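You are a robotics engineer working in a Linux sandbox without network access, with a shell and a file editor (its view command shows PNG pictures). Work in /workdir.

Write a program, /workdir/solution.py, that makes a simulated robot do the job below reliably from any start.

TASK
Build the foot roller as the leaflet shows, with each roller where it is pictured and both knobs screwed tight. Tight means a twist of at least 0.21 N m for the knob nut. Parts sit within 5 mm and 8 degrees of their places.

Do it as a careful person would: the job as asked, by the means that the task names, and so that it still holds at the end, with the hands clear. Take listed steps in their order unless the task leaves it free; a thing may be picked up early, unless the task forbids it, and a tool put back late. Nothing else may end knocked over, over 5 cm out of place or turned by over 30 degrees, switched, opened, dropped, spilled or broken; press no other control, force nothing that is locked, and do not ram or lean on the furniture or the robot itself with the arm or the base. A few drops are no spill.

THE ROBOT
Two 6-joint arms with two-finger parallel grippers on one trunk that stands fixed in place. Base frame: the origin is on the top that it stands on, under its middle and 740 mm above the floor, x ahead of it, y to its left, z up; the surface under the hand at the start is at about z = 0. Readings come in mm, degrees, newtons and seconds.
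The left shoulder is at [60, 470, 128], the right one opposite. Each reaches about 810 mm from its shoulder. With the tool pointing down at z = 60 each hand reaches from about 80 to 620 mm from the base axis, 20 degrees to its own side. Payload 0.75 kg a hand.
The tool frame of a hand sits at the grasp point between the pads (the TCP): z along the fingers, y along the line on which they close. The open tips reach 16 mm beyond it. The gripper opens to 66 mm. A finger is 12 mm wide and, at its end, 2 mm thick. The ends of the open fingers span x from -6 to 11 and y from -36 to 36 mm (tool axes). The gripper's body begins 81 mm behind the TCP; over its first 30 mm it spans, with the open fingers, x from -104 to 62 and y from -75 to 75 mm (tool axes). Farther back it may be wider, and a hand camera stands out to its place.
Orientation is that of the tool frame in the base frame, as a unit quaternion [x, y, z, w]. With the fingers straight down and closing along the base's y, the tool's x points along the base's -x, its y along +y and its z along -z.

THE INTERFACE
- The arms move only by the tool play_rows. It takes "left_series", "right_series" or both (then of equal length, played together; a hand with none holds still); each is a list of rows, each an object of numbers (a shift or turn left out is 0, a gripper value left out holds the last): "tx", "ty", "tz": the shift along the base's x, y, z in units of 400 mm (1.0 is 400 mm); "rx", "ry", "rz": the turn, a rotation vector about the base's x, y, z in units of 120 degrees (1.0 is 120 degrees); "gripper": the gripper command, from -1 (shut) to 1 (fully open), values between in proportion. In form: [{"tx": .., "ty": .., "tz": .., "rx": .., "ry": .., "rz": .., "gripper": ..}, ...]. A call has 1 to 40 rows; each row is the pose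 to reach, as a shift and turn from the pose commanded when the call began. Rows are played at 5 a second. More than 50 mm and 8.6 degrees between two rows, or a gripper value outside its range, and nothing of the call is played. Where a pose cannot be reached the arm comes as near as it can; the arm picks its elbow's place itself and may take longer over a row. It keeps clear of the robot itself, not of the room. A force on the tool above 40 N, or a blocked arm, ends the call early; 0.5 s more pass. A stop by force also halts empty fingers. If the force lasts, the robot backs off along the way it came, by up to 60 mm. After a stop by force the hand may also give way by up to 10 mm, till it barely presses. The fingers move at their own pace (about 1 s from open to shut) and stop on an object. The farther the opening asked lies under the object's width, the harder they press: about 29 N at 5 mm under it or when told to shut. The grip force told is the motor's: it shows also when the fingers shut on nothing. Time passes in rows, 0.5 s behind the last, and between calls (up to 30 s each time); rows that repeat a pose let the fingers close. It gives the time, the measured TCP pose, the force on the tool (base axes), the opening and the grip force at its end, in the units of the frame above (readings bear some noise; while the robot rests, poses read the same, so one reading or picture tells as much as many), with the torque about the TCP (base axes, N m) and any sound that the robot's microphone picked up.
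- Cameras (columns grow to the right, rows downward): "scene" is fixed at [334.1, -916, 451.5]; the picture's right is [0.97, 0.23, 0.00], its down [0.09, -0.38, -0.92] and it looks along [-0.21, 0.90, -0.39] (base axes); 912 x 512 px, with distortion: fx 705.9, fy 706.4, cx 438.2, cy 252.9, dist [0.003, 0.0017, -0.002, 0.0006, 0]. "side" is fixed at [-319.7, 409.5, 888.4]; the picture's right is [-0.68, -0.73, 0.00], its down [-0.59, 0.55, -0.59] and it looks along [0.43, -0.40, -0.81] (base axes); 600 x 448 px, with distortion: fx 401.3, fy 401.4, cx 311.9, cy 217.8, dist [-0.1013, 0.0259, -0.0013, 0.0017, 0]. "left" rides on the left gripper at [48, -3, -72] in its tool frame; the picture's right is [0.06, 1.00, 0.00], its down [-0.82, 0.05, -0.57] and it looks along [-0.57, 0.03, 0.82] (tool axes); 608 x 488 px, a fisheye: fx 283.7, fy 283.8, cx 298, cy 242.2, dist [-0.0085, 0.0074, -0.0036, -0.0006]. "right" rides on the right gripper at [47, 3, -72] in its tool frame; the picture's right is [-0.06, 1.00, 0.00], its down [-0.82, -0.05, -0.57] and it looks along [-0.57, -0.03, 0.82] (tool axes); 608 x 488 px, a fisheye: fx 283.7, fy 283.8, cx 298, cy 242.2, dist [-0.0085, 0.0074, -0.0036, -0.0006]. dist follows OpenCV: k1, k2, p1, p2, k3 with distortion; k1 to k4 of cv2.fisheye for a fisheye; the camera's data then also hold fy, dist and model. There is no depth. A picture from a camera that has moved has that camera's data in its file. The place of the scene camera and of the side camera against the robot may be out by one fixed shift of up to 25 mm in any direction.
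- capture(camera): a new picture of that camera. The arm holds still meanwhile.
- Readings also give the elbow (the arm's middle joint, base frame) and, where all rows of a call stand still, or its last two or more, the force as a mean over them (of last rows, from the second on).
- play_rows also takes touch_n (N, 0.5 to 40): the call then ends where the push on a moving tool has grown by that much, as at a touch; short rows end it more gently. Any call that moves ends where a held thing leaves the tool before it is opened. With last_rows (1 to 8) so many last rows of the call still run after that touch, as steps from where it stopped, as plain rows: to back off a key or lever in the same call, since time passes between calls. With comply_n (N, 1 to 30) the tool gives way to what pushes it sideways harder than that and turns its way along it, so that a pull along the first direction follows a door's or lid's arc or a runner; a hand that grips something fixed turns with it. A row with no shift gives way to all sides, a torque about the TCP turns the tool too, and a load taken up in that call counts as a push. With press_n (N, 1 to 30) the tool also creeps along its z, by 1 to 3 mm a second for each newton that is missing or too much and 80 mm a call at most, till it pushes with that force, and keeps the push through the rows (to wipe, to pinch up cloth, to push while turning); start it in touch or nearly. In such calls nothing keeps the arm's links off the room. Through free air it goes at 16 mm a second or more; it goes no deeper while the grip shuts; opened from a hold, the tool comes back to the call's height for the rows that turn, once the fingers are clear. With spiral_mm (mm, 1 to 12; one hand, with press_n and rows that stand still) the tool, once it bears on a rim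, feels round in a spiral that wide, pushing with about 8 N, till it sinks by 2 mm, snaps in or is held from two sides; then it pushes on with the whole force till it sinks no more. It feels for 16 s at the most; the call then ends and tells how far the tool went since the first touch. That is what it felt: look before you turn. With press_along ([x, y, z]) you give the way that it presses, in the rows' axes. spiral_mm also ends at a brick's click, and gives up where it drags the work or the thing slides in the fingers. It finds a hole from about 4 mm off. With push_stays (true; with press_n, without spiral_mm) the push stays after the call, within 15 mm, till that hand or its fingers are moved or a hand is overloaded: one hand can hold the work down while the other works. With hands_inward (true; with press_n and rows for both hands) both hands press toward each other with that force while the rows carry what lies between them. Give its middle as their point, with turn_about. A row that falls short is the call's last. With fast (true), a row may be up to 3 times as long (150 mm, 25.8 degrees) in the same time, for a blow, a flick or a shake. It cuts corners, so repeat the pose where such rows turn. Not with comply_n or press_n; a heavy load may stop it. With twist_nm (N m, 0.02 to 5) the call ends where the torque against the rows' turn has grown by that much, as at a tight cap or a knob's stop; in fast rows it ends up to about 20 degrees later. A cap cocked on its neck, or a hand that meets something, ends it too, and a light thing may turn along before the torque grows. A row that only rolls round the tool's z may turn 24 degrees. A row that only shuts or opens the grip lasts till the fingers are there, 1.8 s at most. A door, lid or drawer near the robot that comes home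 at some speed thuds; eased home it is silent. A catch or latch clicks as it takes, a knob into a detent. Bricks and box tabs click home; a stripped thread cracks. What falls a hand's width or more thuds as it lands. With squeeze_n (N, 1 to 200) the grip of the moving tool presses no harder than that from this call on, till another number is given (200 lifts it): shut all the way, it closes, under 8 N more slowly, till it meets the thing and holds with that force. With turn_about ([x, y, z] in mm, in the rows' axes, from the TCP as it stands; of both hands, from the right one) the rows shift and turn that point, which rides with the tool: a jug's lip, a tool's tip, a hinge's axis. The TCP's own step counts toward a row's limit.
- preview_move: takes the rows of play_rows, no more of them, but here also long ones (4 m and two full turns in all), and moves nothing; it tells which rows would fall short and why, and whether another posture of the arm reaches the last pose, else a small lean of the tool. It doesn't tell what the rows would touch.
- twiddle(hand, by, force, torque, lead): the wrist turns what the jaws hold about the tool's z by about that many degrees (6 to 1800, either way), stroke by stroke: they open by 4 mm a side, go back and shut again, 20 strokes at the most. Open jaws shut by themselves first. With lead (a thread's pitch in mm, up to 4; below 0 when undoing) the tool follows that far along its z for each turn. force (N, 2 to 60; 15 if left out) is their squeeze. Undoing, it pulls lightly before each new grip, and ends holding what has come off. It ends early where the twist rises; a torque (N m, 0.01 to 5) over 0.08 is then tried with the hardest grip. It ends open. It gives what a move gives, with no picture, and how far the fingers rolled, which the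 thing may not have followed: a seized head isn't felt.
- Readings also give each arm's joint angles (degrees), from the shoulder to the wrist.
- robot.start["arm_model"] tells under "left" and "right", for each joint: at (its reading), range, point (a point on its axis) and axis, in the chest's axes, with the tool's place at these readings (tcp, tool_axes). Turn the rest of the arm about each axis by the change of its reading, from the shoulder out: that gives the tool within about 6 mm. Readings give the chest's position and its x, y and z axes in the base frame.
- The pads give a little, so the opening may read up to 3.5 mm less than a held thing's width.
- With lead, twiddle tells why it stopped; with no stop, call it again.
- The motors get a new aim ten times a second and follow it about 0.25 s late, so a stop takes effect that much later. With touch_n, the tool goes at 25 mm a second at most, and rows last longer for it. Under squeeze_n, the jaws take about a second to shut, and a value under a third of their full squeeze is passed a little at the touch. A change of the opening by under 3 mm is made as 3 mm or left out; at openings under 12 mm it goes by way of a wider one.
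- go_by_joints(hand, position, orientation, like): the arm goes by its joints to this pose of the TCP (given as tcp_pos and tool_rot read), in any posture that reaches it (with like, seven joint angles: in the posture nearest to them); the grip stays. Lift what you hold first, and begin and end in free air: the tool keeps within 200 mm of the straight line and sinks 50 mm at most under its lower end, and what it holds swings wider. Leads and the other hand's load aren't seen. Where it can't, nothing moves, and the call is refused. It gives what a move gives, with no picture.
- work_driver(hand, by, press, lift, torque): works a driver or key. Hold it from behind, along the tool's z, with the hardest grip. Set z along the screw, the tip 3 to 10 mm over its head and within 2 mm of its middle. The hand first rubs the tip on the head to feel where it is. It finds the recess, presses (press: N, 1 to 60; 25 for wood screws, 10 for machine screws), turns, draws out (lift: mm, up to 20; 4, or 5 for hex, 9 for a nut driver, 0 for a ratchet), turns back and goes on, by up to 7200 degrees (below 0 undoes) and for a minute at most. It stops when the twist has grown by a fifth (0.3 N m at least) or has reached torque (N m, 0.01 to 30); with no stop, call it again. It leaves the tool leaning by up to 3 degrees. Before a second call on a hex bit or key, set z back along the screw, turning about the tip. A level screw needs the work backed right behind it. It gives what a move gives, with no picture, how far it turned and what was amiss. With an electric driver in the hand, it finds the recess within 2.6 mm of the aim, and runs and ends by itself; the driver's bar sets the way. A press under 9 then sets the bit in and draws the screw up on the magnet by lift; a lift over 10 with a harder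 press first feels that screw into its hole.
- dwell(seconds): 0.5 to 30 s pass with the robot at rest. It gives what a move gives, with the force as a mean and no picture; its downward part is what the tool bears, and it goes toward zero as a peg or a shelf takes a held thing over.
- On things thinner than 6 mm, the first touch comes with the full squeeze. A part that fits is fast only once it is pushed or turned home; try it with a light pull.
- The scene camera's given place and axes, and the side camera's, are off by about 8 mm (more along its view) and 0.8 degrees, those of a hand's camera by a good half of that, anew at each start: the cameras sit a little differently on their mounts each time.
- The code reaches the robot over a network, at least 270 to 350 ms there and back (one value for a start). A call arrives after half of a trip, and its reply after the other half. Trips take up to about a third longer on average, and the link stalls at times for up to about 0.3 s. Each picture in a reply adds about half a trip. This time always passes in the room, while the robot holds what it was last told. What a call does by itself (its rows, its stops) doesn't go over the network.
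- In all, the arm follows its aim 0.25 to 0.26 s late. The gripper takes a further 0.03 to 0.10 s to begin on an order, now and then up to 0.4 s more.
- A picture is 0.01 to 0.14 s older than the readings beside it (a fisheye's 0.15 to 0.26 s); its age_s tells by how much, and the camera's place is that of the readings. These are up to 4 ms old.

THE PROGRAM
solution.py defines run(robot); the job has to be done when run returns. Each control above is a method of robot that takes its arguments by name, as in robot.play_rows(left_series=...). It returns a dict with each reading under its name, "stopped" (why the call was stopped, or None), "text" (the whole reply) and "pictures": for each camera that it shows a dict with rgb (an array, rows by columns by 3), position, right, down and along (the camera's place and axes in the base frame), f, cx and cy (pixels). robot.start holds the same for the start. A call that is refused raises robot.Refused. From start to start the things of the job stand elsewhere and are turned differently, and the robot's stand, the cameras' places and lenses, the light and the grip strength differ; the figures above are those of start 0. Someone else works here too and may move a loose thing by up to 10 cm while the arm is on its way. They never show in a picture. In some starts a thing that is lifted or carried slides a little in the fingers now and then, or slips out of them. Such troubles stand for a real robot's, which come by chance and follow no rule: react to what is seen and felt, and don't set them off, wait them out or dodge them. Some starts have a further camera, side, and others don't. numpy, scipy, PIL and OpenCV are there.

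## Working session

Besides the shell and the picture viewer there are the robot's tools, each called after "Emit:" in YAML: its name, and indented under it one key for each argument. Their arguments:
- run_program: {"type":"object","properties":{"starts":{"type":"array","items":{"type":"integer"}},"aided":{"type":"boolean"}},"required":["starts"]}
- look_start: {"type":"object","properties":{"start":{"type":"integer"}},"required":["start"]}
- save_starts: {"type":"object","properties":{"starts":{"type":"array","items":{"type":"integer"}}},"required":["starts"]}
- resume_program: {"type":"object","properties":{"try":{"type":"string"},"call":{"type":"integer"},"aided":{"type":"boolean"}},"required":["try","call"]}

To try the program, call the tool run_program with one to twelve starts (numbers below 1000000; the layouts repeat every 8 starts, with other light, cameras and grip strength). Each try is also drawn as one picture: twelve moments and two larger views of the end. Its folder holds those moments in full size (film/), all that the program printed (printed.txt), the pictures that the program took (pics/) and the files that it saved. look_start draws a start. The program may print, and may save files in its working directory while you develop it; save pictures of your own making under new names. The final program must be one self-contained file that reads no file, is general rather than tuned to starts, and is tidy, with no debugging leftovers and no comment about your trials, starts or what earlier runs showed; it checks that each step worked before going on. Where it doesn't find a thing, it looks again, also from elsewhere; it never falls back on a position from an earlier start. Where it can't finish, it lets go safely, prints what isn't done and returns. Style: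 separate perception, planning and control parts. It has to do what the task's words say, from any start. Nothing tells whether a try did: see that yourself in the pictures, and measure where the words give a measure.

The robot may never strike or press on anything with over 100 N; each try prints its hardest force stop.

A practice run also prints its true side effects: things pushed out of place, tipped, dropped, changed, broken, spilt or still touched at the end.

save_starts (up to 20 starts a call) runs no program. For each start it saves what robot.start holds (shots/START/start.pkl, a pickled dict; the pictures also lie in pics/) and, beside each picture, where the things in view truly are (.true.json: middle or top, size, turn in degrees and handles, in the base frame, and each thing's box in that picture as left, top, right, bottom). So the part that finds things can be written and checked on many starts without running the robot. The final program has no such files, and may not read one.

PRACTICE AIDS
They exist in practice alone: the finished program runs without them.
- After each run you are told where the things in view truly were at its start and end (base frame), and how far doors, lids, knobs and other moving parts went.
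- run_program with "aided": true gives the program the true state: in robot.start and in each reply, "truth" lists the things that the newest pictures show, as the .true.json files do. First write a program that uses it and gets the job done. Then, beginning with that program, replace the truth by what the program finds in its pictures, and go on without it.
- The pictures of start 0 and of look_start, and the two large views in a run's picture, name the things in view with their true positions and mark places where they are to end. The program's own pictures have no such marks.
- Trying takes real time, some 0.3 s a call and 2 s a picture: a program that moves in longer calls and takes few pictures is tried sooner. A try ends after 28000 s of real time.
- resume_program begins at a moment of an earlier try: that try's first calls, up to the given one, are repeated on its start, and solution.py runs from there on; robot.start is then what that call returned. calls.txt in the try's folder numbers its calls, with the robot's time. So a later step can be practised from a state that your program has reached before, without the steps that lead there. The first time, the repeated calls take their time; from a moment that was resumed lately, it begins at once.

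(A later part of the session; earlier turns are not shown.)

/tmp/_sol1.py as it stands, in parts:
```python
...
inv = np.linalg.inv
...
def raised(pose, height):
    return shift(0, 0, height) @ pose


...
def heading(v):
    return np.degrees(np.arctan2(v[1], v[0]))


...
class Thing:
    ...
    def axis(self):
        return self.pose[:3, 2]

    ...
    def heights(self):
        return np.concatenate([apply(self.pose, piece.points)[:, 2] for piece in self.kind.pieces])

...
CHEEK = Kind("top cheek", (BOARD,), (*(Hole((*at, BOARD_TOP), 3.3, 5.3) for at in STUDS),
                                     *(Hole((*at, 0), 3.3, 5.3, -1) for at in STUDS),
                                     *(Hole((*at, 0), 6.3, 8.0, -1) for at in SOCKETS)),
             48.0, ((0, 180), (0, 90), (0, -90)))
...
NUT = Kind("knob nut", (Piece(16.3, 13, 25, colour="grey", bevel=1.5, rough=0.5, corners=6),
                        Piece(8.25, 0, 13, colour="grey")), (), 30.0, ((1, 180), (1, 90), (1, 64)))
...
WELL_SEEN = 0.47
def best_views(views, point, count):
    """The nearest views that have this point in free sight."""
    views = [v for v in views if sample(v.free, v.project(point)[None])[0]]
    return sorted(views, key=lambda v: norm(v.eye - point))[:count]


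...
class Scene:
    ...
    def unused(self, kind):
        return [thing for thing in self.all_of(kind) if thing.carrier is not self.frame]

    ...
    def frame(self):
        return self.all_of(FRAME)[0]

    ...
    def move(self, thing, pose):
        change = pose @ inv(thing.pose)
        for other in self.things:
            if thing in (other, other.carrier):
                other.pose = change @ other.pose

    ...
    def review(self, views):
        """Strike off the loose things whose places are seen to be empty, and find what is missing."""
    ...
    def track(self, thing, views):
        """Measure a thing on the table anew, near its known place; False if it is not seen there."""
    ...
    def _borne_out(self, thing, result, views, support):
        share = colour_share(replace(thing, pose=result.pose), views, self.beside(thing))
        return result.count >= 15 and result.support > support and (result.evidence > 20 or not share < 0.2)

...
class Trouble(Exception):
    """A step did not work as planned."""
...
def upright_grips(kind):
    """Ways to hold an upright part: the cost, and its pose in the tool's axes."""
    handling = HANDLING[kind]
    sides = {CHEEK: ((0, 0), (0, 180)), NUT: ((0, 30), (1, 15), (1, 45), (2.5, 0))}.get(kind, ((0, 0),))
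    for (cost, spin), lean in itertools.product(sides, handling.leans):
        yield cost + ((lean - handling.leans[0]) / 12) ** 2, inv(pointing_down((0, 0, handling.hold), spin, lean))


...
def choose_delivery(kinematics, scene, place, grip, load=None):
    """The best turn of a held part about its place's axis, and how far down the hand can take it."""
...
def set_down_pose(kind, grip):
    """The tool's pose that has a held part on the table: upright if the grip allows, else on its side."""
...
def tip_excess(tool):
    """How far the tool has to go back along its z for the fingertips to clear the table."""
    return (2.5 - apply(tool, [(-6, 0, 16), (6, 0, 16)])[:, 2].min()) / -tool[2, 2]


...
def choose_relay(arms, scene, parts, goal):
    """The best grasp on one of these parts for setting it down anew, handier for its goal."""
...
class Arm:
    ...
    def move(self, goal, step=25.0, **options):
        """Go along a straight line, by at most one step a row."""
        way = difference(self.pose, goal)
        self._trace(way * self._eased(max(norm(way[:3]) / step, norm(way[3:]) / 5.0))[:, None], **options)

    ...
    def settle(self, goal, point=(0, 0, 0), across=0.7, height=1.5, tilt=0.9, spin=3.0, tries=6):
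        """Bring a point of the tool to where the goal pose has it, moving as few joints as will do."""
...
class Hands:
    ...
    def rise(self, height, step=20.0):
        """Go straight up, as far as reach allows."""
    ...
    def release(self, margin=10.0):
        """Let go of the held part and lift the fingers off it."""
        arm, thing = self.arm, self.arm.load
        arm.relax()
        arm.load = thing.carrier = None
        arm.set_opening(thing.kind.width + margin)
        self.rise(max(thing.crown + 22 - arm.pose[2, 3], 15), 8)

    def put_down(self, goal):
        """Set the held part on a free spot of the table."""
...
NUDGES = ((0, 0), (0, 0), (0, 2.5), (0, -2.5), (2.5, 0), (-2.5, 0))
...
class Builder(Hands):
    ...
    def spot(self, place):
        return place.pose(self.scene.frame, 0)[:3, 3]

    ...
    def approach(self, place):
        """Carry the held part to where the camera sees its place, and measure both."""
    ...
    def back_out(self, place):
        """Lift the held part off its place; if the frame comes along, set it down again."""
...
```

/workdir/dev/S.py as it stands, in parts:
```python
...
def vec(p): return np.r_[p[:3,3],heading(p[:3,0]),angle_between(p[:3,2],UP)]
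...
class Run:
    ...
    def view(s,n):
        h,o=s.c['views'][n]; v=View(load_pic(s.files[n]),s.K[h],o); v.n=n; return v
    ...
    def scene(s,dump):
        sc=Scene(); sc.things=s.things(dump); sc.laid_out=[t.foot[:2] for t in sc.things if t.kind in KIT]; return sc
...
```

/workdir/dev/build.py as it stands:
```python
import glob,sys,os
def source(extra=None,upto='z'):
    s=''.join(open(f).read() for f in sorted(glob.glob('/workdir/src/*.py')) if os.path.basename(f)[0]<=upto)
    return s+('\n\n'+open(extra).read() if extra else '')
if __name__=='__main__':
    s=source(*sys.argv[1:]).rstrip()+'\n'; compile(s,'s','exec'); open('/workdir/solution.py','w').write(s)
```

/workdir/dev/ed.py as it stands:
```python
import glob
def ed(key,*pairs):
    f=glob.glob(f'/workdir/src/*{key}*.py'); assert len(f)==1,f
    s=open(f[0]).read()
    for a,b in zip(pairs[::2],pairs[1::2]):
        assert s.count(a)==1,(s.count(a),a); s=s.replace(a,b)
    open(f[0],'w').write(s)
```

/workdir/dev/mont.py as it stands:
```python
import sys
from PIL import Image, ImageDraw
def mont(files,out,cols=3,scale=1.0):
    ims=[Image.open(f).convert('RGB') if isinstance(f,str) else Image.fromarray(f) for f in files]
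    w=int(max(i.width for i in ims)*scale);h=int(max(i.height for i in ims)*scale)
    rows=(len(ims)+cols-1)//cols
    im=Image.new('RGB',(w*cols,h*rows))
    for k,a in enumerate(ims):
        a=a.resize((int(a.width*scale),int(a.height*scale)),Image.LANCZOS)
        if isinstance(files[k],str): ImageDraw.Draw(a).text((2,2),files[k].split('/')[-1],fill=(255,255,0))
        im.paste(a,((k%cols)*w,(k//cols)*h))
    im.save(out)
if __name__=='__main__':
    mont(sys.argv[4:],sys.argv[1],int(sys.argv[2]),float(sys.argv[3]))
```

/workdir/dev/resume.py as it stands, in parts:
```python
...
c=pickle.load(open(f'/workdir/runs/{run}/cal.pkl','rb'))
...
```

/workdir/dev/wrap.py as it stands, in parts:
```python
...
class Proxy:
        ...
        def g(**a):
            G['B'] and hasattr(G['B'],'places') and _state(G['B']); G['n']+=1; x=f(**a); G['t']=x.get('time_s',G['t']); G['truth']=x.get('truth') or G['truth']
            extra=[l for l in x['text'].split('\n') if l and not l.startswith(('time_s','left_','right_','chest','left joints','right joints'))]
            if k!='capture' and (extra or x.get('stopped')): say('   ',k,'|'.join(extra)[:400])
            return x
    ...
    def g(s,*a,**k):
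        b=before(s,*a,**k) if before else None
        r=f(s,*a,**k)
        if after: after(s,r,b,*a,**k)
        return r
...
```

```bash
cd /workdir/dev; cat > e1.py <<'E'
from ed import ed
ed('i_choose',
'''    part: Thing = None
    done: bool = False
''','''    part: Thing = None
    misses: int = 0
    done: bool = False
''',
'''def choose_grasp(''','''def lean_of(grip):
    """How far the fingers lean against the held part's axis."""
    return heading(-grip[(2, 0), 2])


def badly_held(kind, grip):
    """Whether a cheek is held off its middle, or has swung so far that it hides the frame."""
    return kind is CHEEK and (abs(inv(grip)[0, 3]) > 12 or not -18 < lean_of(grip) < 35)


def choose_grasp(''',
'''    lean = heading(-grip[(2, 0), 2])
    tool =''','''    lean = lean_of(grip)
    tool =''',
'''    stances = [thing.pose]
''','''    stances, floor = [thing.pose], max(thing.heights.min(), 0)
''',
'''            back = max(tip_excess(tool), tip_excess(set_down_pose(thing.kind, inv(tool) @ stance)) + 1, 4)
''','''            back = max(tip_excess(raised(tool, -floor)),
                       tip_excess(set_down_pose(thing.kind, inv(tool) @ stance)) + 1, 4)
''')
ed('p_job',
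'''        for nudge in NUDGES:
            delivery = self.approach(place)
''','''        for _ in NUDGES:
            if badly_held(place.kind, arm.grip):
                self.put_down(self.spot(place))
                raise Trouble(f"the {place.name} has shifted in the fingers")
            delivery, nudge = self.approach(place), NUDGES[place.misses % len(NUDGES)]
''',
'''                        arm.settle(goal, arm.grip[:3, 3], across=1.0, height=3, tilt=1.5, tries=2)
                    return
            self.back_out(place)
''','''                        arm.settle(goal, arm.grip[:3, 3], across=1.0, height=3, tilt=1.5, tries=2)
                    if place.kind is NUT:
                        arm.touch_down()
                    return
            place.misses += 1
            self.back_out(place)
''',
'''        self.release()
        self.rise(CLEAR''','''        self.release(18 if place.kind is NUT else 10)
        self.rise(CLEAR''')
ed('m_arm',
'''    def relax(self):''','''    def touch_down(self):
        """Sink the last millimetres, till what is held is felt to bear on something."""
        for _ in range(2):
            if self.force[2] < 4:
                self.move(raised(self.pose, -1.5), 1, lead=1, touching=True)

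    def relax(self):''')
E
python3 e1.py; cat > t136b.py <<'E'
from S import *
print([round(lean_of(g)) for c,g in upright_grips(CHEEK)])
R=Run('025_start143'); print([(n,round(lean_of(R.c['states'][n]['arms']['right']['grip']))) for n in (431,443,454,465,476,488)])
R=Run('025_start136')
ns=[n for n in R.c['views'] if 615<n<=669]
V=[R.view(n) for n in ns]
for k in (5,12,24):
    sc=R.scene(R.c['states'][620]['things']); n=len(sc.things); t0=time.time()
    sc.review(V[:k]); print(k,[(t.kind.name,vec(t.pose)) for t in sc.unused(NUT)],len(sc.things)-n,time.time()-t0)
    sc.laid_out=R.c['states'][620]['extra']['laid_out']
    t0=time.time(); g=choose_relay(list(R.K.values()),sc,sc.unused(NUT),np.array([153,-116,157.])); print(g.cost,g.hand,vec(g.pose),time.time()-t0)
    for v in best_views(V,sc.unused(NUT)[0].middle,3): print(sc.track(sc.unused(NUT)[0],[v]),end=' ')
E
python3 t136b.py; python3 resume.py 025_start136 615
```

```text
[0, 10, 20, 30, 0, 10, 20, 30]
[(431, 9), (443, 16), (454, 23), (465, 31), (476, 33), (488, 40)]
5 [('knob nut', array([ 154.57, -106.91,  165.88,    7.69,   89.4 ]))] 1 4.9798743724823
11.462463704964824 left [153.58 -84.98 169.89 -87.42 142.3 ] 0.34595155715942383
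True True True 12 [('knob nut', array([ 154.42, -106.84,  165.75,   12.14,   87.23]))] 1 10.475855350494385
11.685115598053176 left [153.4  -85.5  169.88 -87.25 143.38] 0.3481719493865967
True True True 24 [('knob nut', array([ 154.21, -107.01,  166.1 ,    9.97,   88.24]))] 1 12.606392860412598
11.5780308534694 left [153.37 -85.62 169.88 -87.75 142.88] 0.32491445541381836
True True True 
```

Emit:
resume_program:
  try: "025_start136"
  call: 615

```text
start 136: the program ran to its end; ended at 1689 s after 183 calls; force stops 0; side effects: none; picture: runs/027_start136/film.png
truly, at the start (base frame, mm): roller frame middle [173.0, -23.0, 82.0], turned -96.0 degrees; axle middle [246.0, 236.0, 73.0], turned -93.0 degrees; axle middle [243.0, 190.0, 73.0], turned -93.0 degrees; axle middle [241.0, 144.0, 73.0], turned -93.0 degrees; ribbed roller middle [10.0, 141.0, 14.0], turned -88.0 degrees; knobbed roller middle [-3.0, -111.0, 14.0], turned -110.0 degrees; knobbed roller middle [82.0, -229.0, 14.0], turned -119.0 degrees; ribbed roller middle [102.0, 240.0, 14.0], turned -54.0 degrees; ribbed roller middle [170.0, 184.0, 14.0], turned -79.0 degrees; knobbed roller middle [92.0, -164.0, 14.0], turned -81.0 degrees; knobbed roller middle [166.0, -262.0, 14.0], turned -77.0 degrees; ribbed roller middle [164.0, 285.0, 14.0], turned -89.0 degrees; long roller middle [43.0, 339.0, 27.0], turned -101.0 degrees; long roller middle [114.0, -348.0, 27.0], turned -71.0 degrees; top cheek middle [232.0, -293.0, 10.0], turned -92.0 degrees; knob nut middle [85.0, 124.0, 13.0], turned -99.0 degrees
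truly, at the end (base frame, mm): roller frame middle [175.0, -22.0, 82.0], turned -97.0 degrees; ribbed roller middle [190.0, 29.0, 88.0], turned -80.0 degrees; knobbed roller middle [190.0, 29.0, 61.0], turned -141.0 degrees; knobbed roller middle [191.0, 29.0, 115.0], turned -127.0 degrees; ribbed roller middle [178.0, -75.0, 61.0], turned -58.0 degrees; ribbed roller middle [177.0, -75.0, 115.0], turned -85.0 degrees; knobbed roller middle [176.0, -75.0, 88.0], turned -89.0 degrees; knobbed roller middle [177.0, -75.0, 34.0], turned -22.0 degrees; ribbed roller middle [190.0, 28.0, 34.0], turned -112.0 degrees; long roller middle [184.0, -23.0, 101.0], turned 45.0 degrees; long roller middle [184.0, -23.0, 47.0], turned -36.0 degrees; top cheek middle [175.0, -22.0, 141.0], turned -97.0 degrees; knob nut middle [181.0, 75.0, 163.0], turned -96.0 degrees; knob nut middle [156.0, -117.0, 163.0], turned 135.0 degrees; drilled block middle [243.0, 191.0, 13.0], turned -93.0 degrees; foot roller leaflet middle [414.0, -49.0, 133.0], turned -88.0 degrees
right knob nut: no knob nut can be fetched
The foot roller is built and both knobs are tight.
```

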